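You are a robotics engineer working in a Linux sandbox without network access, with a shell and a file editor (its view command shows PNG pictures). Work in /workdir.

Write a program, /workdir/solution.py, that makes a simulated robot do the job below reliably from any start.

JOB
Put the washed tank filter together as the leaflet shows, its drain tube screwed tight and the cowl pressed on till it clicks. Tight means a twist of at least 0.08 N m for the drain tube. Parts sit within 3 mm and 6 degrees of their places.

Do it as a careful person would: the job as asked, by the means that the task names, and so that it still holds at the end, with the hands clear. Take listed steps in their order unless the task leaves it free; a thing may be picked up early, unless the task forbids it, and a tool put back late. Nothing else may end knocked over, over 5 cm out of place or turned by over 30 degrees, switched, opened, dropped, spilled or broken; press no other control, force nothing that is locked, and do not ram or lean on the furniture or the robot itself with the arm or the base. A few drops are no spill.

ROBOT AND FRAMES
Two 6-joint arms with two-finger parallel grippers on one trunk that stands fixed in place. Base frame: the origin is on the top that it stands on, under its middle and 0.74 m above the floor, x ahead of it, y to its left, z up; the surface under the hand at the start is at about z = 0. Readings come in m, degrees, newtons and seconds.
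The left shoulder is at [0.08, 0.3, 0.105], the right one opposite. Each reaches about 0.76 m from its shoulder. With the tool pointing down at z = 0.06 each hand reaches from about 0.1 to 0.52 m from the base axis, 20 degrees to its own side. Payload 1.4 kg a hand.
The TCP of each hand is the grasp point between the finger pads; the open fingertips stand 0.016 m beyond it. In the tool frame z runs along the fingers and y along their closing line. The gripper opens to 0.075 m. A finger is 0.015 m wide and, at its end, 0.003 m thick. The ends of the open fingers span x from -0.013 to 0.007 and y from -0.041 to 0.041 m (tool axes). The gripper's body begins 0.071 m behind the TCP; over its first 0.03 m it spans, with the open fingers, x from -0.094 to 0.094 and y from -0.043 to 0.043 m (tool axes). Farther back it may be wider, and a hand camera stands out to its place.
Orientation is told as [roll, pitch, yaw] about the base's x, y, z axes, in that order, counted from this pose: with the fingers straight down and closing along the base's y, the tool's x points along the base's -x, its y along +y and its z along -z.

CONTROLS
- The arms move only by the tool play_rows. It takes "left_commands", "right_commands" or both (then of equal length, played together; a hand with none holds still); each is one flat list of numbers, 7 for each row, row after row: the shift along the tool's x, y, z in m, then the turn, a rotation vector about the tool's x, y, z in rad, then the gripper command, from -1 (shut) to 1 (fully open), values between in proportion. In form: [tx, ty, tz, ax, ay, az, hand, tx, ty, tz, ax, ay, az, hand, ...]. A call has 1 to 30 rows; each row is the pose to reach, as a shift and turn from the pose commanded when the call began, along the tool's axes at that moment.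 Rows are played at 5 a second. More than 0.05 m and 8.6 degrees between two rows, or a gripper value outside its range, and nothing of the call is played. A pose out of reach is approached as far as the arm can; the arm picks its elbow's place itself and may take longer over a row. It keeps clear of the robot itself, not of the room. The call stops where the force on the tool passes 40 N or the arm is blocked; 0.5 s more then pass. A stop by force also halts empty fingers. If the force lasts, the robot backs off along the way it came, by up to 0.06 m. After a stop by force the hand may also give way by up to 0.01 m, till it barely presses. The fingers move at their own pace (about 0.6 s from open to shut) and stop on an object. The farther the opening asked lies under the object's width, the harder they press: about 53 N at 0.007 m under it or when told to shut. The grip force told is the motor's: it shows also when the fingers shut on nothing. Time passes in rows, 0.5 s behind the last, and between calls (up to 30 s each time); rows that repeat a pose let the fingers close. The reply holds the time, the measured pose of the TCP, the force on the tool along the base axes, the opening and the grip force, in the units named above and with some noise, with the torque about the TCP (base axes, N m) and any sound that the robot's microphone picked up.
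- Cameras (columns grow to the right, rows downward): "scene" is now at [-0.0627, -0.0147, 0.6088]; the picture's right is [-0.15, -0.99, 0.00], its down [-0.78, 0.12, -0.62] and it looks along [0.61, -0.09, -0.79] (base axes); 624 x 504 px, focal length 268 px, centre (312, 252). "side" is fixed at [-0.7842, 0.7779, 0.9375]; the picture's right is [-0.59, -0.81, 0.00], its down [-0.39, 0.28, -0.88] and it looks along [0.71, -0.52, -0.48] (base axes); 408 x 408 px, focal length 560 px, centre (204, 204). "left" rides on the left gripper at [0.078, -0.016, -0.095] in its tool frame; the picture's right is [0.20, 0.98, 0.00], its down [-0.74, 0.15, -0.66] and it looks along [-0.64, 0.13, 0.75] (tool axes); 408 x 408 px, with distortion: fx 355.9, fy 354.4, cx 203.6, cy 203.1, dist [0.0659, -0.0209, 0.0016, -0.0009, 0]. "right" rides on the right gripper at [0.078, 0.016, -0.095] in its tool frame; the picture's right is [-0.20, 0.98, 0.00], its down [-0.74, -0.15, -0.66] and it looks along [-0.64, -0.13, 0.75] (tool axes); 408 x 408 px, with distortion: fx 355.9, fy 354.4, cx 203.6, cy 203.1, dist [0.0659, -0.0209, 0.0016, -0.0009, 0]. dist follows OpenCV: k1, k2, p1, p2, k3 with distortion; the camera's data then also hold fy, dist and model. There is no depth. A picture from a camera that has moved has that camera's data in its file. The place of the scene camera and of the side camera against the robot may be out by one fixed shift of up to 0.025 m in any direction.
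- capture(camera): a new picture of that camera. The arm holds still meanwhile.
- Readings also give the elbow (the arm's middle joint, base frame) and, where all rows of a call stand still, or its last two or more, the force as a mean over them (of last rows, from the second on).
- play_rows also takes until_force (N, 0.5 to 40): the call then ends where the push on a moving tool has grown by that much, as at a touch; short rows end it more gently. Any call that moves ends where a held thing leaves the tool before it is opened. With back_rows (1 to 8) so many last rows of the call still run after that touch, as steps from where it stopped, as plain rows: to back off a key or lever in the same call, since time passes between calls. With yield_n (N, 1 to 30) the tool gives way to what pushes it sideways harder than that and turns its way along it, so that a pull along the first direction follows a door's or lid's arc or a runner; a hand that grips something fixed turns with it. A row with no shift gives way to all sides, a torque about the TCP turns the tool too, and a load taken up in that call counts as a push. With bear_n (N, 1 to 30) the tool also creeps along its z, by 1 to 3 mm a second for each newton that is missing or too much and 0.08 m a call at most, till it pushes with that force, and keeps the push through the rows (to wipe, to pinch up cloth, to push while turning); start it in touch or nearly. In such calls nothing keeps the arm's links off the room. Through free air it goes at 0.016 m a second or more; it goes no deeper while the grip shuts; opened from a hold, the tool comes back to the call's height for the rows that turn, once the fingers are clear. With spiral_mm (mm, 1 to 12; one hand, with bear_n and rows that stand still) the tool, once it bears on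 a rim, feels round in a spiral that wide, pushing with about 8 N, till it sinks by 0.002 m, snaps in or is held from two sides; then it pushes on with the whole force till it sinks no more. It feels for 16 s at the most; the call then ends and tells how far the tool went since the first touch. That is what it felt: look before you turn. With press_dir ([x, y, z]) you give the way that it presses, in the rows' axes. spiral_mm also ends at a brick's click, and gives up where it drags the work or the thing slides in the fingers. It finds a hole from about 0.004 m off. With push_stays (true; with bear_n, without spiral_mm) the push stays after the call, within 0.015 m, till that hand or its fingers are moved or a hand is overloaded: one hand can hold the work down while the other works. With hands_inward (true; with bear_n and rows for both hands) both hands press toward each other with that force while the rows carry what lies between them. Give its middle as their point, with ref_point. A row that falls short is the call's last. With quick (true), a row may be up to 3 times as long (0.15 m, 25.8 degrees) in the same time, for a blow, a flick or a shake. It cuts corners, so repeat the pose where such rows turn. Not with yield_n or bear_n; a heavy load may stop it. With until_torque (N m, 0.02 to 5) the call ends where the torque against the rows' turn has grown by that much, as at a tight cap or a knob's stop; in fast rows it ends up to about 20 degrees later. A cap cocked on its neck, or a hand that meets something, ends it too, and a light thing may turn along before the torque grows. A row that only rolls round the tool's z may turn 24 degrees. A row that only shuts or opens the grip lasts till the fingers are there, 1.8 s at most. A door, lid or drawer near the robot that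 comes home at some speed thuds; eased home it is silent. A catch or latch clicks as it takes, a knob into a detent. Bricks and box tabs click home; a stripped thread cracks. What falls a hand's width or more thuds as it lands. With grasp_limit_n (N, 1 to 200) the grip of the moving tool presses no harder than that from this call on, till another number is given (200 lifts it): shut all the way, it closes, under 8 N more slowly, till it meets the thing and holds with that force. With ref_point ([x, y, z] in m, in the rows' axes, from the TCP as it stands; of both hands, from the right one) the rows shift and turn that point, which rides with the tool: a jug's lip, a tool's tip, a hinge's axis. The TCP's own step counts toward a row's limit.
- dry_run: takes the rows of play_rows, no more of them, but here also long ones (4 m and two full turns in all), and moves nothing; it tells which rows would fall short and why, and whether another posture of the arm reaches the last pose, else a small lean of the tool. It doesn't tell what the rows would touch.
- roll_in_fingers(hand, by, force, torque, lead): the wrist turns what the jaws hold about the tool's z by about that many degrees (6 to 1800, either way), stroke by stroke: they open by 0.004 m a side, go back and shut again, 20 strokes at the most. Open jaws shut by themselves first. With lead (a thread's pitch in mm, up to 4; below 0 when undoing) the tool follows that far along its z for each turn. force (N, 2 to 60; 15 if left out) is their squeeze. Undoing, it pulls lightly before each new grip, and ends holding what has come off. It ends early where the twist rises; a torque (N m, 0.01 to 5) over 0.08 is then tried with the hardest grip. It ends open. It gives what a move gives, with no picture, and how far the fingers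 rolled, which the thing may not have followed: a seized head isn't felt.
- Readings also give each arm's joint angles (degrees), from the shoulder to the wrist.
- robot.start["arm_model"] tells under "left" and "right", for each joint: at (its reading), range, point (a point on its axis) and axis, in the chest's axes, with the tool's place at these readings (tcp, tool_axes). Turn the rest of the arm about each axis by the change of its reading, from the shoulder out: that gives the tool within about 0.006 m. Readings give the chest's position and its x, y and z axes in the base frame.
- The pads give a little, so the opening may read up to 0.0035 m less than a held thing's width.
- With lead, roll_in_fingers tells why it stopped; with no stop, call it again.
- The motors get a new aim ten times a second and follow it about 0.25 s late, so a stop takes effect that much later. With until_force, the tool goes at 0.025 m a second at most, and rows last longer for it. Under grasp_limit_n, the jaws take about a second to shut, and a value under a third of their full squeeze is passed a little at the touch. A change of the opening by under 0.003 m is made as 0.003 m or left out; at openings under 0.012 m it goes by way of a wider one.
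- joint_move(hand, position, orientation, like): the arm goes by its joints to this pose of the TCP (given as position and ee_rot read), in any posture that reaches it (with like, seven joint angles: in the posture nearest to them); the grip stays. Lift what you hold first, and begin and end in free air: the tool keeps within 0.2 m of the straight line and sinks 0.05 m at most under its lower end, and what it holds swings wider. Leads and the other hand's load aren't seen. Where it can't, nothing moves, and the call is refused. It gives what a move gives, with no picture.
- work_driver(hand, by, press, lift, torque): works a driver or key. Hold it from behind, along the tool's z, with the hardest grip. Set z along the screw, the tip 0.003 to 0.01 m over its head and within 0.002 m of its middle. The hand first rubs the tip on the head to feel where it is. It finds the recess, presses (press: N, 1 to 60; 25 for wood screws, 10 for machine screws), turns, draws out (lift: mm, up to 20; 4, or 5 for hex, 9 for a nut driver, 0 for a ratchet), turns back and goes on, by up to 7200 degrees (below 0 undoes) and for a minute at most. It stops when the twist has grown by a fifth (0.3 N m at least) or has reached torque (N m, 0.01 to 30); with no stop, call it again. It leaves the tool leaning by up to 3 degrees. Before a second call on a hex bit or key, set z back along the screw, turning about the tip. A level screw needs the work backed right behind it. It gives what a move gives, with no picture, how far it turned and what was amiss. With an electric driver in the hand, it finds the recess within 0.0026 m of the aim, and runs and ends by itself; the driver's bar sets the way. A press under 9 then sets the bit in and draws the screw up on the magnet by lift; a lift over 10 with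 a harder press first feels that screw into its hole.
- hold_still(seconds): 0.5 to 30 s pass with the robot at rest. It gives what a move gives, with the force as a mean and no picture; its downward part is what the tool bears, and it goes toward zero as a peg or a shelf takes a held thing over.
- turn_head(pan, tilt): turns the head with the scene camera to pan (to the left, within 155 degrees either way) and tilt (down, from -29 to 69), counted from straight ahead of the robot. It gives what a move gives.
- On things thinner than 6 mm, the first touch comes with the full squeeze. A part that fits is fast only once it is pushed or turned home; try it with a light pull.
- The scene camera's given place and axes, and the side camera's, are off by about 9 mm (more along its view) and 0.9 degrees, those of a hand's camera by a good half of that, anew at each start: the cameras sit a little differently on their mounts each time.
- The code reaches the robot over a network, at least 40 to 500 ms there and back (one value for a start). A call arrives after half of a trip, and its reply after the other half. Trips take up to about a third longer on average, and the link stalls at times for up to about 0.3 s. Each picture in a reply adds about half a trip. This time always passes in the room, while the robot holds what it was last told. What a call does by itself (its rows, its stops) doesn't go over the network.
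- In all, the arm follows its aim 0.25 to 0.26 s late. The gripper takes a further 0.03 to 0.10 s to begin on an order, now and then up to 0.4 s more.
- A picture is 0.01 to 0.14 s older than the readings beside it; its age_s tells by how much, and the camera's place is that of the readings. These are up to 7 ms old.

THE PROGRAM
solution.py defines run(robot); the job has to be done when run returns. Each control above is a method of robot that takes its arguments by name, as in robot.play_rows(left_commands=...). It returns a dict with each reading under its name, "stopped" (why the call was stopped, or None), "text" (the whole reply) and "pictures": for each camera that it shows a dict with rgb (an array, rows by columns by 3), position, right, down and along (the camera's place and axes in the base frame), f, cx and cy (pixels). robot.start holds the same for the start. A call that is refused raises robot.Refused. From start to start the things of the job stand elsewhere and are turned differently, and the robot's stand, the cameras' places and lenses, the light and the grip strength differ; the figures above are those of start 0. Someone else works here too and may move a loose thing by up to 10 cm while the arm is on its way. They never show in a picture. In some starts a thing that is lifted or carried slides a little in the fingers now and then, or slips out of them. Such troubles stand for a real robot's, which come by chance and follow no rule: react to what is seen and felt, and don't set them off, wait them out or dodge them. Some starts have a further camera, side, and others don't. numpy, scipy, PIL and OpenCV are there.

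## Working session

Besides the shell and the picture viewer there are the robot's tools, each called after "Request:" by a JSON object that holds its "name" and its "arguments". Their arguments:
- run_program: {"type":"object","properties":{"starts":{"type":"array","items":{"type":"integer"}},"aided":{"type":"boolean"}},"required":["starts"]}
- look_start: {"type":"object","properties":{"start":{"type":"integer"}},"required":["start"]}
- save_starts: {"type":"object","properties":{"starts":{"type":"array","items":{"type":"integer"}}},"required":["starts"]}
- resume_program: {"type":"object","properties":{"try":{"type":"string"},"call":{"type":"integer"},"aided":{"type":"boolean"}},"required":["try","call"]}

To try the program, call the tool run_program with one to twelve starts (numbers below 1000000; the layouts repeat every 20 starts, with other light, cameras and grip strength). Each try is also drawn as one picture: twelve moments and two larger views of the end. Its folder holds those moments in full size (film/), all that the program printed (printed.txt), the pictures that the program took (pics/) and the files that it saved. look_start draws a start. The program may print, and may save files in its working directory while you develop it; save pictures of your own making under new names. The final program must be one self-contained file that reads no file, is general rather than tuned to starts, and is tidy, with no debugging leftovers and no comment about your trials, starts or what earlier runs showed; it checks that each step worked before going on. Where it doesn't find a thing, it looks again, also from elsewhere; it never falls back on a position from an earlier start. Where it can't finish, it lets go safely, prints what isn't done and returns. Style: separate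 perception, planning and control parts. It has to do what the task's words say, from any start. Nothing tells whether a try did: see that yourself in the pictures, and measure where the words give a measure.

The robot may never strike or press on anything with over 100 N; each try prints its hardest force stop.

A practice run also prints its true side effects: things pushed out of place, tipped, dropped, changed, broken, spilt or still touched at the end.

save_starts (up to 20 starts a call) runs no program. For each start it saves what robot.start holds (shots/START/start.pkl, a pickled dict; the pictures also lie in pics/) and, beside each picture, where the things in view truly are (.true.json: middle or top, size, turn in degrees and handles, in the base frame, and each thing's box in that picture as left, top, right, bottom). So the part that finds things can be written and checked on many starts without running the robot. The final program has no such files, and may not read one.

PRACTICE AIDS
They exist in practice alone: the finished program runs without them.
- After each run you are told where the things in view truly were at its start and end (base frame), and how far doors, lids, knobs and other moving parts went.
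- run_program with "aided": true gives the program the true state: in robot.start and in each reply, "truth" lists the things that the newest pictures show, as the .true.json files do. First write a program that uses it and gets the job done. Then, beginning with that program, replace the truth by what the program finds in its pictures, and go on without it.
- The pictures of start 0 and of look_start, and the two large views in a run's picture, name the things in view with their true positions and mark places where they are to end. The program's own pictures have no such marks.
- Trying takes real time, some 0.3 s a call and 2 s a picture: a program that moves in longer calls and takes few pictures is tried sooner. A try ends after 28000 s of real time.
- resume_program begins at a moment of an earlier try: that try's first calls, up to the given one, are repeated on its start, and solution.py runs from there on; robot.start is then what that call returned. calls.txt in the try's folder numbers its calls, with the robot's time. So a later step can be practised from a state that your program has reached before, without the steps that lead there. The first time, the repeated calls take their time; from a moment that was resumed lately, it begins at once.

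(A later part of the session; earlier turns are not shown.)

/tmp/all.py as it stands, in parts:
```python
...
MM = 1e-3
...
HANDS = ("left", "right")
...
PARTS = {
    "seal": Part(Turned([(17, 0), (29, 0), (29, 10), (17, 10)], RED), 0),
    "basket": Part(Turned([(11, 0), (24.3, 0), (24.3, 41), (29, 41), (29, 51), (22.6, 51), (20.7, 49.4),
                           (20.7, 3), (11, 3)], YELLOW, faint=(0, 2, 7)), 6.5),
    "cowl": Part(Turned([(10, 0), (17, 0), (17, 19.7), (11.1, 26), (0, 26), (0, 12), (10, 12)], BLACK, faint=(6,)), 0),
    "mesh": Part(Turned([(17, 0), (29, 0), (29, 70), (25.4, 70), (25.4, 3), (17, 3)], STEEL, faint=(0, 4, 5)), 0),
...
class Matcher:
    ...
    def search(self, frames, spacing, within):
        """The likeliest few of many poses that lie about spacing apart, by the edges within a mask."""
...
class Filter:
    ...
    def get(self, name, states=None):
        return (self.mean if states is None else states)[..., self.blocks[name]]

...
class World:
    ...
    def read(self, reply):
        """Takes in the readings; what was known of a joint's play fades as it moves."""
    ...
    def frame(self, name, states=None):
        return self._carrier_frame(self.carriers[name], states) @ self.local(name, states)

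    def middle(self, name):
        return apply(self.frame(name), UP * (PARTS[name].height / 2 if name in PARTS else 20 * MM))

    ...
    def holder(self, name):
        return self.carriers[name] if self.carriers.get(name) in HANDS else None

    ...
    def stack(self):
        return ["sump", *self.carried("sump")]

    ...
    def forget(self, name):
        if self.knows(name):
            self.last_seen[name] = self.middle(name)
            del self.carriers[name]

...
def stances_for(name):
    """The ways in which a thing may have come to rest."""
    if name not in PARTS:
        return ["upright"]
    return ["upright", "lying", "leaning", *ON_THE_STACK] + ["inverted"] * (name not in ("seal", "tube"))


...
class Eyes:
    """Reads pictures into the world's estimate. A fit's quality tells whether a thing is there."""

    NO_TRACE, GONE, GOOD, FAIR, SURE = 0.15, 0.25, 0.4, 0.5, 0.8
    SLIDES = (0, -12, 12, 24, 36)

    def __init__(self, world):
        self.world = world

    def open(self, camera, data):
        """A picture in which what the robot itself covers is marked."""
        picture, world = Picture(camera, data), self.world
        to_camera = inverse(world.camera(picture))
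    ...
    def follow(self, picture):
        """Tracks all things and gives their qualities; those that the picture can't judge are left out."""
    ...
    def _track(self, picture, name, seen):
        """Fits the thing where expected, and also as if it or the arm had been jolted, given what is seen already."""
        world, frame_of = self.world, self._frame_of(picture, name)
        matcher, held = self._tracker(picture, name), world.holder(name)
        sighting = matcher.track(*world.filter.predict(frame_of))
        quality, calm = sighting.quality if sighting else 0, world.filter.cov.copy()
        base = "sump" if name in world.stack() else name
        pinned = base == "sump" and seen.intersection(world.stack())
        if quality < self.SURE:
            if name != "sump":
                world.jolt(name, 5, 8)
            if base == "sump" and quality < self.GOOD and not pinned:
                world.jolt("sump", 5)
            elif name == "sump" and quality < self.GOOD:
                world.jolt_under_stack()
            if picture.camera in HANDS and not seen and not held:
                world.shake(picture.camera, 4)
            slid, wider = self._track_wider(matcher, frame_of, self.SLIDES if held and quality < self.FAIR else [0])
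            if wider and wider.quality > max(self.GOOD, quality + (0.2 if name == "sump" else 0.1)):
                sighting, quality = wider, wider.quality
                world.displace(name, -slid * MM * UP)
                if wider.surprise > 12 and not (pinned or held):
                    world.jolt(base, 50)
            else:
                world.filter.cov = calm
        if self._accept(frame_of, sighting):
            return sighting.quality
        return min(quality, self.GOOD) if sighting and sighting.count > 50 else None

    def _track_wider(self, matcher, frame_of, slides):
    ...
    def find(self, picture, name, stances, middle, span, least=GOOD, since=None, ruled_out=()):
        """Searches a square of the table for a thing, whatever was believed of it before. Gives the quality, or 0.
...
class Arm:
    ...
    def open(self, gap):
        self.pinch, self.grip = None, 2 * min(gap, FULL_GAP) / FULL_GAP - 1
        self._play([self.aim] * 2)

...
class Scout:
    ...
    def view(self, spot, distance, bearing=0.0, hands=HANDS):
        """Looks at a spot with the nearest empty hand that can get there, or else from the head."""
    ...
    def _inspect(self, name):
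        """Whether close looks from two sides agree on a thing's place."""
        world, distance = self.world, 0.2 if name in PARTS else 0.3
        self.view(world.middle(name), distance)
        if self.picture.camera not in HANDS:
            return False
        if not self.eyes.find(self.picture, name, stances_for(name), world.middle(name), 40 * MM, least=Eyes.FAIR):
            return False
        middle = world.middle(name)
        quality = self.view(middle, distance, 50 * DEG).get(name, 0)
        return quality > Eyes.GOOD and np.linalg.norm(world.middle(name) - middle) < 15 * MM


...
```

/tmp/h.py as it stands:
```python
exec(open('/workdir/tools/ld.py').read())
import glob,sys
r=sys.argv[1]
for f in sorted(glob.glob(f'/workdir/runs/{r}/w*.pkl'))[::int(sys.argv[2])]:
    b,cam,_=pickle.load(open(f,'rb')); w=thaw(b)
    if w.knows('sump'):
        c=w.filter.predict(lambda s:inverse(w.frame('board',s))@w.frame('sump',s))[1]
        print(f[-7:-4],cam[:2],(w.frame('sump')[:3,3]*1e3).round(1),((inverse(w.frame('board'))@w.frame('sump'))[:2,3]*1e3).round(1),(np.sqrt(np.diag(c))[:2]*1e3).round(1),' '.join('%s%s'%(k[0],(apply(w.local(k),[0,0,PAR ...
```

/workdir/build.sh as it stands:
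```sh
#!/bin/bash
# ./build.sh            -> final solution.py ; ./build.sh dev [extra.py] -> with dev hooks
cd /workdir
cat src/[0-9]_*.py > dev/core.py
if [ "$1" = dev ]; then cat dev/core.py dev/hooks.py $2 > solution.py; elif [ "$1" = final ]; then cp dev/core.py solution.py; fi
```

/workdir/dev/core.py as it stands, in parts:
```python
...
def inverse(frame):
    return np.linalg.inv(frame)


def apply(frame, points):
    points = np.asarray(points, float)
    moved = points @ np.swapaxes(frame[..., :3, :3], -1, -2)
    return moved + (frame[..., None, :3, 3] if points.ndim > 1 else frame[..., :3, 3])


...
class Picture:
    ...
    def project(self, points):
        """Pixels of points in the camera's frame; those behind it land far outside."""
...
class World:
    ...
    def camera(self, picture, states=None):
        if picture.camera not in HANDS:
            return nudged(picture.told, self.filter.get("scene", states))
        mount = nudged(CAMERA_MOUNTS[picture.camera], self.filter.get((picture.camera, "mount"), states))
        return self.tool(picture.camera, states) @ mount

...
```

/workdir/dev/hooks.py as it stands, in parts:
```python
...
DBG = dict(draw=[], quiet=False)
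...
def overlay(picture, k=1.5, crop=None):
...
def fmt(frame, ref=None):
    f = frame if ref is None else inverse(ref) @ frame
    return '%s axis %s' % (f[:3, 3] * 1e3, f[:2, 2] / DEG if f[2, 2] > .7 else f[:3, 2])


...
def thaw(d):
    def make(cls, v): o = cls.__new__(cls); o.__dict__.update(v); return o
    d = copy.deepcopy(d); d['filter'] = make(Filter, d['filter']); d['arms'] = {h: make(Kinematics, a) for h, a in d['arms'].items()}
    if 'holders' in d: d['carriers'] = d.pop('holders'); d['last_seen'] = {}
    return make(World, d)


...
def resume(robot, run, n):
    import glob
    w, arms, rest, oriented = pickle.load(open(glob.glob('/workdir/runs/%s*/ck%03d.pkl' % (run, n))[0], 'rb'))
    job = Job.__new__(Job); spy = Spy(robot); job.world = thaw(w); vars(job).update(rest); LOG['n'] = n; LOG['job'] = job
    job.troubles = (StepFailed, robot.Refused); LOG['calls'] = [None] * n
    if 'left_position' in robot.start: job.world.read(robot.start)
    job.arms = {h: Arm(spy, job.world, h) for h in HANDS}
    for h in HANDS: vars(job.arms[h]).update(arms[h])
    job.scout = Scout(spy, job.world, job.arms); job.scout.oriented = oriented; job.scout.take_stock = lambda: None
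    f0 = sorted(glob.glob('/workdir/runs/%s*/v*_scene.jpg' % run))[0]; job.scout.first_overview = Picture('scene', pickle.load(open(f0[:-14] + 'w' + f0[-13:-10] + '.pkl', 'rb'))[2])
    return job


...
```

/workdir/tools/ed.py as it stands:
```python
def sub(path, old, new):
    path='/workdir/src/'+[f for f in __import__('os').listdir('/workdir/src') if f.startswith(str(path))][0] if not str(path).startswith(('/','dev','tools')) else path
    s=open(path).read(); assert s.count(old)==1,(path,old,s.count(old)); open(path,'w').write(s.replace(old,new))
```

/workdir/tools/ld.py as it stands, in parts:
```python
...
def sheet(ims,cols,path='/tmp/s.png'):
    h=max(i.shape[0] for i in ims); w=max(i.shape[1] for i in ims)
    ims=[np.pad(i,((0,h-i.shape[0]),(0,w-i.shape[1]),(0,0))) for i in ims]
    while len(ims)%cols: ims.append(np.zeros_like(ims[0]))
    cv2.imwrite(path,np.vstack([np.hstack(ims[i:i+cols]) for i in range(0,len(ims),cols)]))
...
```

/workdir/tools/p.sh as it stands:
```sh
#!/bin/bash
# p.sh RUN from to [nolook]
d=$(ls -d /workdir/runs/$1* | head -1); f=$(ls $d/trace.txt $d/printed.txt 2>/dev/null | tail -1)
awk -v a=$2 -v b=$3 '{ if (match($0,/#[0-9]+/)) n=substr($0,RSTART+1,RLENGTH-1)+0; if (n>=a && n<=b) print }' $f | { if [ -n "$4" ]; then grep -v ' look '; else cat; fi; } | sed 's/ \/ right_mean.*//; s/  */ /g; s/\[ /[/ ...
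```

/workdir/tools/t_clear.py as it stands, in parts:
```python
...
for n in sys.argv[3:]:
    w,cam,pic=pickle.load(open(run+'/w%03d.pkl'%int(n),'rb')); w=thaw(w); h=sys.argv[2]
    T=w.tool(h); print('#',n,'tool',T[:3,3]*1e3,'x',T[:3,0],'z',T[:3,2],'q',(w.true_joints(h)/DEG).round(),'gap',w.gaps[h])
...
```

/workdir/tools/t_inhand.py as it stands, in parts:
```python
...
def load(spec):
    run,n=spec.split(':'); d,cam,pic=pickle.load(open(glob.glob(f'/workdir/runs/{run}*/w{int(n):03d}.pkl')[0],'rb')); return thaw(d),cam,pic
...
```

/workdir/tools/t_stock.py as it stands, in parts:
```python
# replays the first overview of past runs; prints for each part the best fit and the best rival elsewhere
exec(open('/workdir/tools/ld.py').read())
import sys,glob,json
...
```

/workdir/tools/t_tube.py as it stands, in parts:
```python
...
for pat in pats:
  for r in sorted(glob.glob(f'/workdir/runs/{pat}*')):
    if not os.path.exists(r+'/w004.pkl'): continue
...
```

View /tmp/s.png

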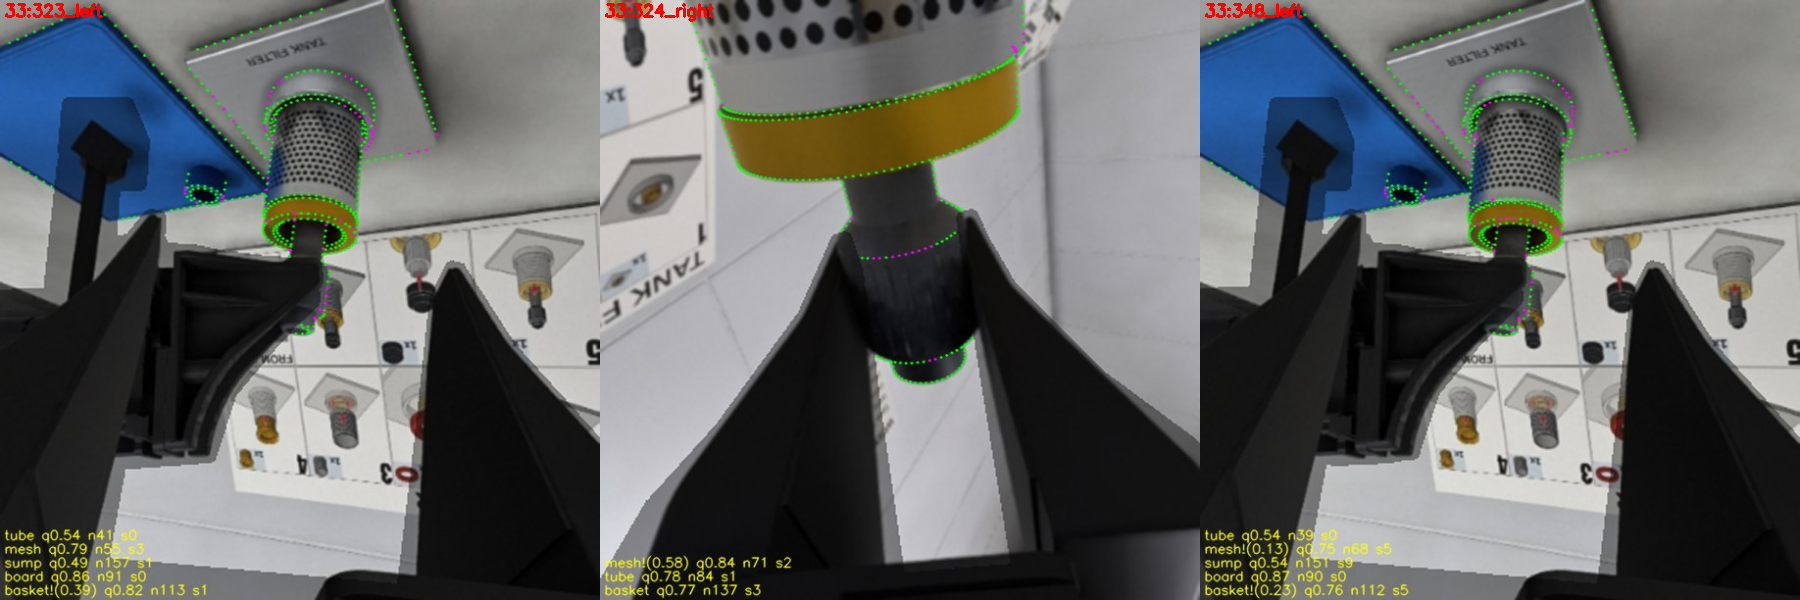

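```bash
cd /workdir && python3 /tmp/h.py 038_start133 1 | tr -s ' ' | awk '$1>=182 && $1<=232'; W=170 tools/p.sh 038_start133 180 222 | grep -E "look|find|==|Setb" | cut -c1-170
```

```text
184 sc [306.8 144.8 0.1] [ 12.1 192.2] [0.1 0.1] b[-1.2 -1.2] m[-0.7 -0.4]
187 le [306.9 144.7 0.1] [ 12.1 192.2] [0.1 0.1] b[-1.2 -1.2] m[-0.7 -0.4]
189 sc [306.8 144.7 0.1] [ 12.1 192.2] [0.1 0.1] b[-1.2 -1.1] m[-0.7 -0.4]
192 le [306.8 144.7 0.1] [ 12.1 192.2] [0.1 0.1] b[-1.2 -1.2] m[-0.7 -0.4]
194 sc [306.8 144.7 0.1] [ 12.1 192.2] [0.1 0.1] b[-1.2 -1.1] m[-0.7 -0.4]
196 le [306.8 144.7 0.1] [ 12. 192.2] [0.1 0.1] b[-1.2 -1.2] m[-0.7 -0.4]
198 sc [306.7 144.6 0.1] [ 12. 192.2] [0.1 0.1] b[-1.3 -1.2] m[-0.6 -0.5]
200 le [306.8 144.6 0.1] [ 12. 192.2] [0.1 0.1] b[-1.3 -1.2] m[-0.6 -0.5]
202 sc [306.7 144.6 0.1] [ 12. 192.2] [0.1 0.1] b[-1.3 -1.2] m[-0.6 -0.5]
204 le [306.7 144.6 0.1] [ 12. 192.2] [0.1 0.1] b[-1.3 -1.2] m[-0.6 -0.5]
206 le [306.3 144.8 0.1] [ 12. 192.2] [0.1 0.1] b[-1.4 -1.2] m[-0.7 -0.6]
208 le [306.3 144.9 0.1] [ 12. 192.2] [0.1 0.1] b[-1.4 -1.2] m[-0.6 -0.6]
210 le [306.2 144.9 0.1] [ 12. 192.2] [0.1 0.1] b[-1.4 -1.2] m[-0.6 -0.7]
213 le [306.5 144.9 0.1] [ 12. 192.2] [0.1 0.1] b[-1.3 -1.2] m[-0.6 -0.7]
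215 le [306.3 145.1 0.1] [ 12. 192.2] [0.1 0.1] b[-1.3 -1.2] m[-0.6 -0.7]
217 le [308.4 146. 0. ] [ 14.7 192.6] [0.5 0.4] b[-4.1 -1.8] m[-3.3 -1.3]
219 le [308.4 146. 0. ] [ 14.7 192.6] [0.5 0.4] b[-4.1 -1.8] m[-3.3 -1.3]
222 le [309. 145.7 0. ] [ 15.3 192.1] [0.3 0.2] b[-4.7 -1.3] m[-4. -0.8]
223 sc [309.4 145.6 0. ] [ 15. 192.1] [0.8 0.4] b[-4.9 -1.3] m[-2.4 -1.6]
228 ri [309.4 145.6 0. ] [ 15.2 192.2] [0.6 0.3] b[-4.9 -1.3] m[-2.4 -1.5]
230 ri [309.3 145.2 0. ] [ 15.4 192.1] [0.5 0.3] b[-4.9 -1.3] m[-2.5 -1.5]
Setback: the part slipped out of the fingers
== #180 recover (363s)
 #184 look scene corr None: basket q0.82 n94 s1 | board q0.84 n118 s0 | sump q0.50 n123 s0 | cowl q0.83 n44 s0 | mesh q0.63 n40 s0
 #187 look left corr [-0.22 0.14 -0.54]: basket q0.91 n180 s0 | sump q0.59 n189 s1 | board q0.73 n60 s2 | mesh q0.72 n71 s0 | cowl q0.89 n41 s0
== #187 locate tube (371s)
 #189 look scene corr None: basket q0.82 n94 s0 | board q0.84 n118 s0 | sump q0.50 n123 s0 | cowl q0.84 n44 s0 | mesh q0.63 n40 s0
 #189 find tube up,ly,le,st,pe in scene span 0.50 -> q0.66 [316.59 70.11 10.13] axis [1. 0.06 0.04] (15.8s)
 #192 look left corr [0.89 0.12 2.12]: basket q0.87 n97 s2 | board q0.79 n104 s2 | tube q0.71 n203 s7 | sump q0.17 n18 s0
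 #192 find tube up,ly,le,st,pe in left span 0.04 -> q0.00 (1.5s)
 #194 look scene corr None: basket q0.83 n94 s0 | board q0.83 n118 s0 | sump q0.50 n123 s0 | cowl q0.85 n44 s0 | mesh q0.64 n39 s0
 #194 find tube up,ly,le,st,pe in scene span 0.50 -> q0.45 [332.61 61.65 0.] axis [0.02 0.] (15.0s)
 #196 find tube up in left span 0.13 -> q0.00 (0.2s)
 #196 look left corr [-0.46 0.34 -0.95]: basket q0.92 n195 s1 | board q0.91 n77 s2 | tube q0.07 n147 s1 | cowl q0.87 n72 s0 | sump q0.57 n46 s0 | mesh q0.53 n24 s1
 #196 find tube up,ly,le,st,pe in left span 0.04 -> q0.00 (1.3s)
 #198 look scene corr None: basket q0.85 n94 s0 | board q0.84 n118 s0 | sump q0.50 n123 s0 | cowl q0.84 n44 s0 | mesh q0.64 n40 s0
 #198 find tube up,ly,le,st,pe in scene span 0.50 -> q0.44 [355.24 70.88 9.92] axis [0.99 0.14 0.02] (14.7s)
 #200 look left corr [-0.02 -0.3 1.39]: board q0.81 n101 s1 | tube!(0.26) q0.44 n181 s2 | basket q0.98 n22 s0 | sump q0.42 n14 s0
 #200 find tube up,ly,le,st,pe in left span 0.04 -> q0.00 (1.4s)
 #202 look scene corr None: basket q0.85 n94 s0 | board q0.84 n118 s0 | sump q0.50 n123 s0 | cowl q0.83 n44 s0 | mesh q0.64 n40 s0
 #202 find tube up,ly,le,st,pe in scene span 0.13 -> q0.43 [242.15 55.99 0.] axis [0.02 -0.25] (9.3s)
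 #204 find tube up in left span 0.13 -> q0.00 (0.2s)
 #204 look left corr [0. 1.51 -1.63]: board q0.83 n157 s2 | basket q0.92 n122 s2 | sump q0.53 n165 s0 | tube q0.00 n149 s0 | mesh q0.66 n43 s2 | cowl q0.91 n27 s0
 #204 find tube up,ly,le,st,pe in left span 0.04 -> q0.00 (1.3s)
 #206 look left corr [-0.01 -0.76 0.02]: basket q0.86 n144 s1 | board q0.87 n145 s1 | sump q0.53 n84 s0 | cowl q0.91 n52 s1 | mesh q0.70 n26 s3
 #206 find tube up,ly,le,st,pe in left span 0.20 -> q0.00 (14.1s)
 #208 look left corr [-0.63 -0.46 -0.57]: basket q0.89 n172 s2 | board q0.79 n118 s1 | cowl q0.91 n69 s0 | sump q0.60 n20 s0 | mesh q0.63 n17 s2
 #208 find tube up,ly,le,st,pe in left span 0.20 -> q0.47 [311.64 103.01 52.54] axis [0.95 -0.04 -0.32] (12.8s)
 #210 look left corr [-3.36 -0.92 1.86]: basket q0.85 n115 s16 | tube!(0.32) q0.46 n237 s14 | board q0.68 n55 s9 | sump q0.56 n20 s0
 #210 find tube up,ly,le,st,pe in left span 0.04 -> q0.00 (1.5s)
 #213 look left corr [0.61 1.02 -0.85]: board q0.85 n124 s2 | sump q0.43 n77 s0 | cowl q0.90 n54 s0
 #213 find tube up,ly,le,st,pe in left span 0.20 -> q0.00 (18.0s)
 #215 look left corr [0.44 -1.95 0.8]: basket q0.87 n185 s7 | sump!(0.38) q0.58 n63 s2 | mesh q0.78 n42 s0
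 #215 find tube up,ly,le,st,pe in left span 0.20 -> q0.00 (9.2s)
 #217 look left corr [1.76 -1.14 0.23]: basket q0.77 n145 s3 | sump q0.39 n163 s1 | mesh q0.65 n65 s2
 #217 find tube up,ly,le,st,pe in left span 0.20 -> q0.47 [248.3 141.69 63.67] axis [0.85 -0.4 -0.35] (15.6s)
 #219 find tube ly in left span 0.13 -> q0.59 [319.35 66.08 7.84] axis [0.99 0.1 0.04] (1.9s)
 #219 look left corr [1.07 0.45 -0.2]: basket q0.88 n219 s2 | board q0.79 n108 s3 | sump q0.68 n127 s8 | tube q0.16 n125 s1 | mesh q0.77 n52 s1 | cowl q0.92 n44 s1 | tube
 #219 find tube up,ly,le,st,pe in left span 0.04 -> q0.58 [317.16 67.13 9.8] axis [0.99 0.09 0.05] (1.3s)
 #222 look left corr [-5.96 1.09 3.39]: board!(0.58) q0.82 n127 s2 | tube q0.76 n181 s12 | sump q0.44 n125 s4 | mesh!(0.37) q0.66 n55 s2
== #222 fit tube (704s)
```

```bash
cd /workdir && grep -ohE "look [a-z]+ .*sump!\([0-9.]+\) q[0-9.]+ n[0-9]+" runs/03[0-8]*/trace.txt | sed -E 's/look ([a-z]+) .*sump!/\1 /' | sort -t n -k3 | tr '\n' ';' | cut -c1-3000; echo; python3 - <<'E'
import glob,re
for f in sorted(glob.glob('/workdir/runs/0[23][0-9]_*/trace.txt')):
    if int(f.split('/')[-2][:3])<26: continue
    L=open(f).read().split('\n')
    for i,l in enumerate(L):
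        m=re.search(r'#(\d+) find (\w+) \S+ in (left|right) span 0.04 -> q([\d.]+)',l)
        if m and float(m[4])==0:
            lk=[x for x in L[max(0,i-8):i] if f'#{m[1]} look' in x]
            t=re.findall(m[2]+r'[!*]?(?:\([\d.]+\))? q([\d.]+) n(\d+)',lk[-1]) if lk else None
            if t and max(float(a) for a,b in t)>.38: print(f.split('/')[-2],m[1],m[2],t)
E
```

```text
left (0.16) q0.67 n43;left (0.18) q0.61 n62;left (0.19) q0.63 n61;left (0.22) q0.51 n43;left (0.23) q0.54 n62;left (0.27) q0.73 n86;left (0.28) q0.64 n55;left (0.29) q0.56 n44;left (0.30) q0.57 n388;left (0.31) q0.56 n89;left (0.32) q0.60 n298;left (0.34) q0.71 n52;left (0.35) q0.57 n43;left (0.35) q0.62 n189;left (0.36) q0.67 n43;left (0.37) q0.60 n106;left (0.37) q0.70 n98;left (0.38) q0.58 n63;left (0.38) q0.76 n67;left (0.39) q0.60 n99;left (0.39) q0.70 n85;left (0.39) q0.71 n87;left (0.39) q0.77 n131;right (0.34) q0.57 n188;right (0.36) q0.65 n84;right (0.38) q0.66 n49;

026_start47 249 tube [('0.15', '182'), ('0.52', '104')]
028_start60 374 mesh [('0.05', '141'), ('0.44', '128')]
028_start60 379 mesh [('0.52', '153')]
028_start60 388 mesh [('0.64', '164')]
028_start60 404 mesh [('0.13', '184'), ('0.42', '150')]
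028_start60 419 mesh [('0.59', '144')]
028_start60 452 mesh [('0.22', '164'), ('0.48', '98')]
028_start60 464 mesh [('0.39', '122')]
028_start60 516 mesh [('0.50', '120')]
030_start68 146 mesh [('0.43', '151')]
030_start68 171 mesh [('0.13', '118'), ('0.52', '180')]
030_start75 117 mesh [('0.42', '198')]
030_start75 140 mesh [('0.44', '202')]
030_start80 117 mesh [('0.59', '114')]
030_start80 121 mesh [('0.59', '114')]
031_start68 155 mesh [('0.54', '112')]
037_start116 432 tube [('0.19', '192'), ('0.43', '130')]
038_start133 192 tube [('0.71', '203')]
038_start133 200 tube [('0.44', '181')]
038_start133 210 tube [('0.46', '237')]
```

```bash
cd /workdir && cat > /tmp/e.py <<'E'
exec(open('/workdir/tools/ed.py').read())
sub(3,'''        quality, calm = sighting.quality if sighting else 0, world.filter.cov.copy()
        base = "sump" if name in world.stack() else name
        pinned = base == "sump" and seen.intersection(world.stack())
        if quality < self.SURE:
''','''        (quality, count), calm = (sighting.quality, sighting.count) if sighting else (0, 0), world.filter.cov.copy()
        base = "sump" if name in world.stack() else name
        pinned = base == "sump" and seen.intersection(world.stack())
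        glimpsed_under_stack = name == "sump" and pinned and count < 100
        if quality < self.SURE and not glimpsed_under_stack:
''')
sub(3,'''        return min(quality, self.GOOD) if sighting and sighting.count > 50 else None
''','''        return min(quality, self.GOOD) if count > 50 and not glimpsed_under_stack else None
''')
sub(3,'''    NO_TRACE, GONE, GOOD, FAIR, SURE = 0.15, 0.25, 0.4, 0.5, 0.8
''','''    NO_TRACE, GONE, GOOD, FAIR, CLEAR, SURE = 0.15, 0.25, 0.4, 0.5, 0.6, 0.8
''')
sub(5,'''        self.view(world.middle(name), distance)
        if self.picture.camera not in HANDS:
            return False
        if not self.eyes.find(self.picture, name, stances_for(name), world.middle(name), 40 * MM, least=Eyes.FAIR):
            return False
''','''        quality = self.view(world.middle(name), distance).get(name, 0)
        if self.picture.camera not in HANDS:
            return False
        found = self.eyes.find(self.picture, name, stances_for(name), world.middle(name), 40 * MM, least=Eyes.FAIR)
        if not found and quality < Eyes.CLEAR:
            return False
''')
E
python3 /tmp/e.py && sed -i 's/job.scout = Scout(spy, job.world, job.arms); job.scout.oriented = oriented/job.scout = Scout(spy, job.world, job.arms); job.scout.oriented = oriented/' dev/hooks.py && ./build.sh && cat > tools/t_find.py <<'E'
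# replays the logged searches in hand and scene pictures of recoveries; prints where the result differs
exec(open('/workdir/tools/ld.py').read())
import sys,glob
DBG['quiet']=True; os.chdir('/tmp'); ST=dict(up='upright',ly='lying',le='leaning',st='stacked',pe='perched'); ST['in']='inverted'
same=0
for pat in sys.argv[1:]:
  for r in sorted(glob.glob(f'/workdir/runs/{pat}*')):
    if not os.path.exists(r+'/trace.txt'): continue
    for l in open(r+'/trace.txt'):
        m=re.search(r'#(\d+) find (\w+) (\S+) in (\w+) span ([\d.]+) -> q([\d.]+) \[([^\]]*)\] axis \[([^\]]*)\]',l)
        if not m or int(m[1])<=4 or ',' not in m[3] or float(m[6])<.5: continue
        f=r+'/w%03d.pkl'%int(m[1])
        if not os.path.exists(f): continue
        b,cam,pic=pickle.load(open(f,'rb')); w=thaw(b); e=Eyes(w); p=e.open(cam,pic); name=m[2]
        if w.holder(name): continue
        e.follow(p); old=np.array(m[7].split(),float)*1e-3; ax=np.array(m[8].split(),float)
        mid=old+(ax*PARTS[name].height/2 if len(ax)==3 and name in PARTS else 0)
        w.forget(name)
        q=e.find(p,name,[ST[s] for s in m[3].split(',')],mid,0.04,least=.4)
        if q and np.linalg.norm(w.frame(name)[:3,3]-old)<.006 and q>.5: same+=1
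        else: print(r[-12:],m[1],name,cam,'old',m[6],m[7],m[8],'new %.2f'%q,fmt(w.frame(name)) if q else '',flush=True)
print('same',same)
E
(python3 tools/t_find.py 038 037 036 028 > /tmp/a.txt 2>&1 &  python3 tools/t_find.py 03[0-5] 026 > /tmp/b.txt 2>&1; wait); cat /tmp/a.txt /tmp/b.txt | tr -s ' '
```

```text
037_start116 315 tube right old 0.63 235.31 -252.1 10.46 1. 0.01 0.03 new 0.50 [ 242.63 -255.93 52.21] axis [ 0.95 0.04 -0.3 ]
037_start116 430 tube scene old 0.50 142.53 -165.47 53.38 0.62 -0.72 -0.33 new 0.57 [ 171.62 -182.25 9.95] axis [ 0.65 -0.76 0.04]
/028_start60 100 mesh right old 0.59 244.12 6.93 37.36 0.68 -0.73 -0.01 new 0.00 
/028_start60 189 basket scene old 0.80 339.96 24.74 52.6 -0.01 -0.19 -0.98 new 0.49 [311.86 14.52 23.95] axis [0.98 0.15 0.09]
/028_start60 191 basket left old 0.78 338.44 25.23 55.48 -0.01 -0.21 -0.98 new 0.00 
/028_start60 278 tube scene old 0.50 274.33 59.46 20.1 -0.02 1. 0.05 new 0.47 [257.95 69.91 10.07] axis [-0.03 1. 0.05]
/028_start60 371 mesh scene old 0.57 326.05 74.09 29.17 -0.07 -1. -0.02 new 0.00 
/028_start60 377 mesh scene old 0.69 564.2 -104.35 28.9 -0.02 1. -0.08 new 0.00 
/028_start60 381 mesh scene old 0.62 366.46 -69.1 37.8 0.06 1. 0.03 new 0.00 
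/028_start60 386 mesh left old 0.64 315.88 126.22 38. 0. 1. -0.08 new 0.00 
/028_start60 390 mesh left old 0.62 489.51 278.52 26.88 0.05 -1. 0.06 new 0.00 
/028_start60 392 mesh left old 0.53 486.04 270.11 28.01 0.17 -0.99 -0.01 new 0.00 
/028_start60 397 mesh left old 0.68 275.6 129.6 39.65 -0. 1. 0.05 new 0.00 
/028_start60 402 mesh left old 0.56 528.67 -0.61 27.75 0. 1. -0.04 new 0.00 
/028_start60 417 mesh right old 0.55 600.81 -196.59 28.55 -0.23 0.97 0.03 new 0.00 
/028_start60 421 mesh right old 0.73 236.73 -120.51 37.19 -0.06 -1. 0. new 0.00 
/028_start60 423 mesh right old 0.61 241.91 -121.49 36.87 -0.06 -1. -0.04 new 0.00 
/028_start60 427 mesh right old 0.51 240.91 -189.15 37.9 0.07 1. -0.03 new 0.00 
/028_start60 450 mesh scene old 0.62 259.18 -65.07 37. 0.01 1. -0.01 new 0.00 
/028_start60 454 mesh scene old 0.69 563.92 -104.39 29.01 -0.02 1. -0.08 new 0.00 
/028_start60 458 mesh scene old 0.63 382.26 -66.19 36.88 0.02 1. -0. new 0.00 
/028_start60 462 mesh right old 0.91 572.75 -89.57 29.02 -0.24 0.97 0.05 new 0.00 
/028_start60 474 mesh right old 0.53 377.49 -130.3 38.95 -0.01 -1. -0.09 new 0.00 
/028_start60 476 mesh right old 0.60 373.31 -126.96 37.49 -0.01 -1. -0. new 0.00 
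/028_start60 487 mesh left old 0.61 488.77 212.32 24.59 -0.19 0.98 0.04 new 0.52 [477.2 280.68 25.5 ] axis [ 0.17 -0.99 -0.01]
/028_start60 492 mesh right old 0.77 256.04 -124.05 36.99 -0.01 -1. 0.04 new 0.00 
/028_start60 494 mesh right old 0.59 259.19 -123.96 36.02 -0.01 -1. 0.05 new 0.00 
/028_start60 510 mesh scene old 0.63 382.67 -65.78 36.99 0.02 1. -0. new 0.00 
/028_start60 514 mesh scene old 0.69 564.54 -103.67 28.88 -0.02 1. -0.08 new 0.00 
/028_start60 518 mesh right old 0.50 263.87 -196.9 36.46 0.01 1. 0.05 new 0.00 
/028_start60 520 mesh right old 0.54 260.87 -123.7 35.34 -0.01 -1. 0.05 new 0.00 
/028_start62 229 tube left old 0.60 251.95 7.06 15.51 0.5 0.86 0.11 new 0.00 
/028_start65 260 tube scene old 0.55 394.83 20.76 17.68 -0.03 -1. 0.05 new 0.59 [393.99 -6.1 18.17] axis [-0.1 -0.99 0.04]
/028_start66 32 seal left old 0.75 289.35 26.95 5.49 -1.42 10.82 new 0.41 [288.58 29.95 -0.01] axis [-0.06 0.1 ]
/028_start67 359 cowl scene old 0.88 333.05 -76.63 34. 0. -0. -1. new 0.83 [337.51 -77.6 8.2 ] axis [-0.01 0. ]
/028_start68 444 cowl scene old 0.78 261.87 98.18 26.88 0.84 -0.54 0.01 new 0.41 [278.97 94.87 36. ] axis [ 0. -0. -1.]
/028_start69 237 tube right old 0.72 334.67 51.27 17.45 -0.6 -0.79 0.11 new 0.00 
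/028_start73 114 mesh scene old 0.61 253.13 -16.68 36.34 -0.14 0.99 0.01 new 0.00 
/028_start81 349 cowl scene old 0.72 160.96 90.6 17.04 0.89 0.45 -0.02 new 0.56 [172.72 94.92 -0. ] axis [ 0. -0.01]
/028_start81 352 cowl left old 0.57 167.94 102.22 26.79 0.09 -0.14 -0.99 new 0.46 [170.51 85.5 17.58] axis [-0.11 0.99 0.09]
/028_start81 366 cowl left old 0.61 166.45 102. 36.37 0.13 -0.18 -0.98 new 0.54 [171.28 85.12 17.33] axis [-0.18 0.98 0.07]
/028_start81 371 cowl scene old 0.72 161.13 90.13 17.03 0.89 0.45 -0.02 new 0.56 [167.39 104.07 17.06] axis [ 0.32 -0.95 -0.01]
/028_start81 374 cowl left old 0.55 171.51 85.36 17.22 -0.25 0.96 0.12 new 0.47 [170.4 84.96 17.08] axis [-0.12 0.99 0.08]
/028_start81 393 cowl left old 0.52 171.51 85.24 17.57 -0.24 0.96 0.12 new 0.48 [171.47 85.59 19.63] axis [-0.29 0.95 0.07]
/028_start81 459 cowl left old 0.54 171.55 84.71 17.35 -0.26 0.96 0.12 new 0.50 [171.72 85. 18.34] axis [-0.28 0.96 0.07]
/028_start81 503 cowl left old 0.56 171.48 84.49 17.41 -0.25 0.96 0.12 new 0.47 [171.71 84.65 18.07] axis [-0.28 0.96 0.07]
/028_start81 522 cowl left old 0.52 168.66 95.32 26.01 0. 0. -1. new 0.58 [169.63 83.58 16.4 ] axis [-0.08 0.99 0.08]
/028_start81 536 cowl left old 0.64 166.71 100.5 37.23 0.1 -0.17 -0.98 new 0.49 [170.49 83.99 17.4 ] axis [-0.14 0.99 0.08]
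same 98
/030_start68 135 mesh left old 0.51 280.96 146.67 74.87 0.62 -0.16 -0.76 new 0.00 
/030_start68 139 mesh scene old 0.66 591.45 -68.01 28.97 -0.01 1. -0. new 0.00 
/030_start68 148 mesh scene old 0.59 604.61 -191.68 28.97 0.13 0.99 -0.04 new 0.00 
/030_start68 160 mesh right old 0.68 584.21 10.08 23.97 -0.75 -0.52 0.41 new 0.00 
/030_start68 169 mesh left old 0.53 617.35 128.52 28.47 0.06 1. -0. new 0.00 
/030_start68 173 mesh left old 0.66 278.76 129.25 37.18 0.01 1. 0.07 new 0.41 [256.76 198.49 38.89] axis [-0.02 -1. -0.03]
/030_start68 175 mesh left old 0.51 275.85 153.97 73.58 0.61 -0.41 -0.67 new 0.00 
/030_start68 182 mesh right old 0.52 233.28 -113.01 36.8 -0.02 -1. -0.02 new 0.40 [ 236.05 -113.51 37.52] axis [-0.01 -1. 0.01]
/030_start68 184 mesh right old 0.52 204.52 -154.6 29.74 0.73 -0.02 0.69 new 0.00 
/030_start71 199 tube scene old 0.52 29.31 -317.44 10.23 0. -1. 0.05 new 0.00 
/030_start71 204 tube left old 0.59 450.18 56.63 9.62 0.01 1. 0.06 new 0.51 [445.21 15.57 10.53] axis [0.05 1. 0.04]
/030_start71 206 tube left old 0.75 385.3 88.8 15.97 0.66 0.75 -0.05 new 0.43 [373. 99.71 50.69] axis [ 0.72 0.63 -0.28]
/030_start71 361 cowl scene old 0.84 350.89 41.43 26. -0. -0. -1. new 0.75 [355.12 41.72 0. ] axis [-0.02 -0.01]
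/030_start72 148 mesh left old 0.67 395.52 150.39 27.23 0.98 0.2 0. new 0.62 [465.19 164.18 26.91] axis [-0.98 -0.19 -0. ]
/030_start72 175 mesh left old 0.63 394.78 149.88 26.6 0.98 0.2 0.03 new 0.59 [464.94 163.52 27.07] axis [-0.98 -0.19 -0. ]
/030_start75 96 mesh left old 0.57 285.51 146.34 77.18 0.63 -0.37 -0.69 new 0.00 
/030_start75 110 mesh right old 0.68 523.8 -89.1 28.99 0.12 -0.99 -0.01 new 0.00 
/030_start75 119 mesh scene old 0.68 594.37 -49.97 29.02 -0.08 1. -0.03 new 0.00 
/030_start75 123 mesh scene old 0.70 539.58 -53.65 28.93 -0.06 1. -0.02 new 0.00 
/030_start75 125 mesh right old 0.55 538.75 -60.28 28.65 -0.12 0.99 0. new 0.00 
/030_start75 130 mesh right old 0.53 502.42 -37.6 28.4 0.96 0.26 0.04 new 0.00 
/030_start75 133 mesh right old 0.53 529.22 -32.89 69.26 0.71 0.14 -0.69 new 0.00 
/030_start75 138 mesh left old 0.70 515.3 49.14 28.94 -0.01 1. -0.06 new 0.00 
/030_start75 143 mesh right old 0.59 619.92 -130.49 25.21 -0.32 0.94 0.12 new 0.00 
/030_start75 145 mesh right old 0.51 557.15 -103.34 6.32 25.91 -0.24 new 0.00 
/030_start75 152 mesh left old 0.55 316.54 115.9 24.6 -30.29 27.15 new 0.51 [328.82 95.15 25.19] axis [32.33 3.54]
/030_start75 156 mesh left old 0.51 486.4 220.2 30.18 -0.11 0.99 0. new 0.00 
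/030_start75 161 mesh right old 0.76 304.75 -119.24 37.18 -0.02 -1. 0.01 new 0.44 [ 289.52 -118.82 37.16] axis [-0. -1. 0.01]
/030_start75 168 mesh left old 0.57 234.81 225.55 29.03 -0.7 0.71 -0. new 0.50 [183.85 276.16 29.43] axis [ 0.7 -0.72 -0. ]
/030_start75 177 mesh left old 0.56 185.36 275.63 29.88 0.71 -0.71 0. new 0.60 [236.35 227. 29.4 ] axis [-0.71 0.7 0.01]
/030_start75 278 tube scene old 0.50 273.86 51.12 -0. 0.02 -0.23 new 0.45 [274.02 51.21 -0. ] axis [ 0.02 -0.22]
/030_start75 286 tube scene old 0.51 520.83 4.09 10.5 1. 0.01 -0.08 new 0.00 
/030_start76 118 mesh scene old 0.56 372.7 -107. 8.2 0.01 -0.02 new 0.42 [ 427.48 -113.63 37.2 ] axis [-0.99 0.12 -0.01]
/030_start77 133 basket scene old 0.51 384.78 142.82 24.28 0.81 0.58 0.1 new 0.50 [387.22 141.04 24.08] axis [0.77 0.63 0.11]
/030_start77 144 basket right old 0.71 554.85 -57.42 41.91 0.77 0.36 -0.52 new 0.00 
/030_start77 148 basket scene old 0.75 351.67 132.05 9.98 -1.53 0.84 new 0.70 [322.5 122.81 88.59] axis [14.51 28.6 ]
/030_start77 163 basket right old 0.55 590.77 10.52 20.31 -0.19 -0.98 0.11 new 0.00 
/030_start78 102 mesh scene old 0.59 578.65 76.61 28.56 -0.05 -1. -0.03 new 0.00 
/030_start78 106 mesh scene old 0.57 613.45 -183.94 29.01 0.16 0.99 -0.04 new 0.00 
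/030_start78 115 mesh left old 0.51 474.53 36.21 31.42 0.15 0.99 -0.06 new 0.51 [483.33 105.92 28.74] axis [-0.13 -0.99 0.05]
/030_start78 117 mesh left old 0.64 485.18 38.98 28.05 0.06 1. 0. new 0.00 
/030_start78 196 basket scene old 0.69 347.11 138.83 10. 0.01 -0. new 0.00 
/030_start78 202 basket left old 0.66 269.03 75.63 42.84 0.32 -0.88 -0.34 new 0.00 
/030_start80 108 mesh right old 0.59 242.11 4.51 37.44 0.69 -0.72 -0.02 new 0.59 [290.7 -45.18 35.75] axis [-0.7 0.71 0.04]
/030_start80 123 mesh scene old 0.69 544.96 -101.91 29.21 0. 1. -0.05 new 0.00 
/030_start80 127 mesh scene old 0.64 614.06 413.03 28.91 0.37 -0.93 -0.1 new 0.00 
/030_start82 32 seal left old 0.71 201.79 56.5 18.73 0.06 0.34 -0.94 new 0.69 [202.66 59.69 8.7 ] axis [ -3.7 -19.15]
/030_start82 41 seal left old 0.71 201.86 56.63 18.93 0.06 0.34 -0.94 new 0.69 [202.8 59.79 8.6 ] axis [ -3.57 -19.18]
/030_start82 50 seal left old 0.72 201.97 56.63 18.65 0.06 0.34 -0.94 new 0.70 [202.82 59.74 8.46] axis [ -3.58 -19.13]
/030_start82 59 seal left old 0.70 201.77 56.79 19. 0.06 0.34 -0.94 new 0.69 [202.66 59.92 8.87] axis [ -3.72 -19.23]
/030_start82 68 seal left old 0.72 201.89 56.7 18.42 0.06 0.34 -0.94 new 0.70 [202.75 59.84 8.36] axis [ -3.7 -19.11]
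/030_start82 267 tube scene old 0.55 267.33 138.94 10. -0.01 0.03 new 0.55 [259.58 135.49 22.91] axis [-0.6 -0.38]
/031_start68 144 mesh left old 0.97 523.66 180.37 73.15 -0.57 0.02 -0.82 new 0.00 
/031_start68 146 mesh left old 0.61 524.12 148.17 72.35 -0.66 0.03 -0.75 new 0.00 
/031_start68 159 mesh left old 0.51 363.74 -2.15 57.09 -0.5 0.72 -0.48 new 0.53 [361.76 6.26 26.16] axis [35.28 -0.74]
/034_start75 280 tube left old 0.60 424.71 49.19 64.18 -0.75 0.6 -0.29 new 0.44 [340.38 117.61 57.72] axis [ 0.25 -9.11]
/026_start47 228 tube scene old 0.53 700.99 -244.96 10.38 -0.06 1. 0.04 new 0.00 
/026_start47 232 tube right old 0.51 426.54 -407.56 10.27 -0.96 -0.28 0.06 new 0.00 
/026_start47 238 tube right old 0.56 81.13 -370.72 -0.06 7.57 0.25 new 0.41 [ 81.15 -337.43 10.61] axis [ 0.05 -1. 0.05]
/026_start47 257 tube left old 0.50 281.1 177.32 9.73 0.43 -2.42 new 0.00 
/026_start47 264 tube right old 0.52 96.23 210.35 -0.23 -2.57 1.61 new 0.00 
/026_start47 304 tube scene old 0.56 699.44 -114.66 10.38 -0.07 -1. 0.06 new 0.00 
/026_start47 308 tube right old 0.52 95.16 202.15 10.15 0.05 1. 0.04 new 0.00 
/026_start47 320 tube right old 0.51 88.65 224.7 -1.61 5.37 2.17 new 0.00 
/026_start47 350 tube scene old 0.52 -85.59 9.74 10.44 1. -0.02 0.06 new 0.00 
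/026_start47 356 tube right old 0.53 90.12 198.93 10.26 0.04 1. 0.05 new 0.00 
/026_start47 369 tube right old 0.54 88.75 195.33 13.02 0.05 0.98 0.17 new 0.00 
same 81
```

```bash
cd /workdir && cp solution.py /tmp/all038.py && cat > tools/t_find.py <<'E'
# replays the logged searches of recoveries with a given build (core+hooks); writes the results
import sys,glob,os
exec(compile(open(sys.argv[1]).read(),sys.argv[1],'exec'))
DBG['quiet']=True; os.chdir('/tmp'); ST=dict(up='upright',ly='lying',le='leaning',st='stacked',pe='perched'); ST['in']='inverted'
out={}
for pat in sys.argv[3:]:
  for r in sorted(glob.glob(f'/workdir/runs/{pat}*')):
    if not os.path.exists(r+'/trace.txt'): continue
    for l in open(r+'/trace.txt'):
        m=re.search(r'#(\d+) find (\w+) (\S+) in (\w+) span ([\d.]+) -> q([\d.]+) \[([^\]]*)\] axis \[([^\]]*)\]',l)
        if not m or int(m[1])<=4 or ',' not in m[3] or float(m[6])<.5: continue
        f=r+'/w%03d.pkl'%int(m[1])
        if not os.path.exists(f): continue
        b,cam,pic=pickle.load(open(f,'rb')); w=thaw(b); e=Eyes(w); p=e.open(cam,pic); name=m[2]
        if w.holder(name): continue
        e.follow(p); old=np.array(m[7].split(),float)*1e-3; ax=np.array(m[8].split(),float)
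        mid=old+(ax*PARTS[name].height/2 if len(ax)==3 and name in PARTS else 0)
        w.forget(name); DBG['draw']=[]
        q=e.find(p,name,stances_for(name),mid,0.04,least=.4)
        c=p.project(apply(inverse(w.camera(p)),mid)); s=45 if cam=='scene' else 130; c=np.clip(c,s,p.size-s)
        im=overlay(p,130/s,(c[0]-s,c[1]-s,c[0]+s,c[1]+s))[0]
        out[r.split('/')[-1],int(m[1]),name,cam]=(q,w.frame(name) if q else None,w.middle(name) if q else None,im)
pickle.dump(out,open(sys.argv[2],'wb'))
E
cat dev/core.py dev/hooks.py > /tmp/allnew.py; (python3 tools/t_find.py /tmp/all038.py /tmp/f_old.pkl 026 028 03 > /tmp/a.txt 2>&1 &  python3 tools/t_find.py /tmp/allnew.py /tmp/f_new.pkl 026 028 03 > /tmp/b.txt 2>&1; wait); cat /tmp/a.txt /tmp/b.txt; ls -la /tmp/f_*.pkl
```

```text
-rw-r--r-- 1 agent agent 59702096 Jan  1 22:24 /tmp/f_new.pkl
-rw-r--r-- 1 agent agent 59703928 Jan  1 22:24 /tmp/f_old.pkl
```

```bash
cd /workdir && cat > /tmp/c.py <<'E'
exec(open('/workdir/tools/ld.py').read())
a,b=[pickle.load(open(f'/tmp/f_{k}.pkl','rb')) for k in('old','new')]
ims=[];n=0
for k in a:
    (qa,fa,ma,ia),(qb,fb,mb,ib)=a[k],b[k]
    th=.4 if k[3]=='scene' else .5
    oa,ob=qa>th,qb>th
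    if not oa and not ob: continue
    if oa and ob and np.linalg.norm(ma-mb)<.006 and abs(fa[:3,2]@fb[:3,2])>.98 and (k[2] in('mesh','seal') or fa[:3,2]@fb[:3,2]>0): n+=1; continue
    im=np.hstack([cv2.resize(i,(200,200),interpolation=cv2.INTER_AREA) for i in(ia,ib)]); cv2.putText(im,f'{k[0][1:3]}_{k[0][9:]}:{k[1]} {k[2]} {qa:.2f}>{qb:.2f}',(3,14),0,.5,(0,0,255),2); ims.append(np.pad(im,((2,2),(3,3),(0,0))))
print(n,len(ims)); sheet(ims[:35],5); sheet(ims[35:70] or ims[:1],5,'/tmp/s2.png')
E
python3 /tmp/c.py
```

```text
213 12
```

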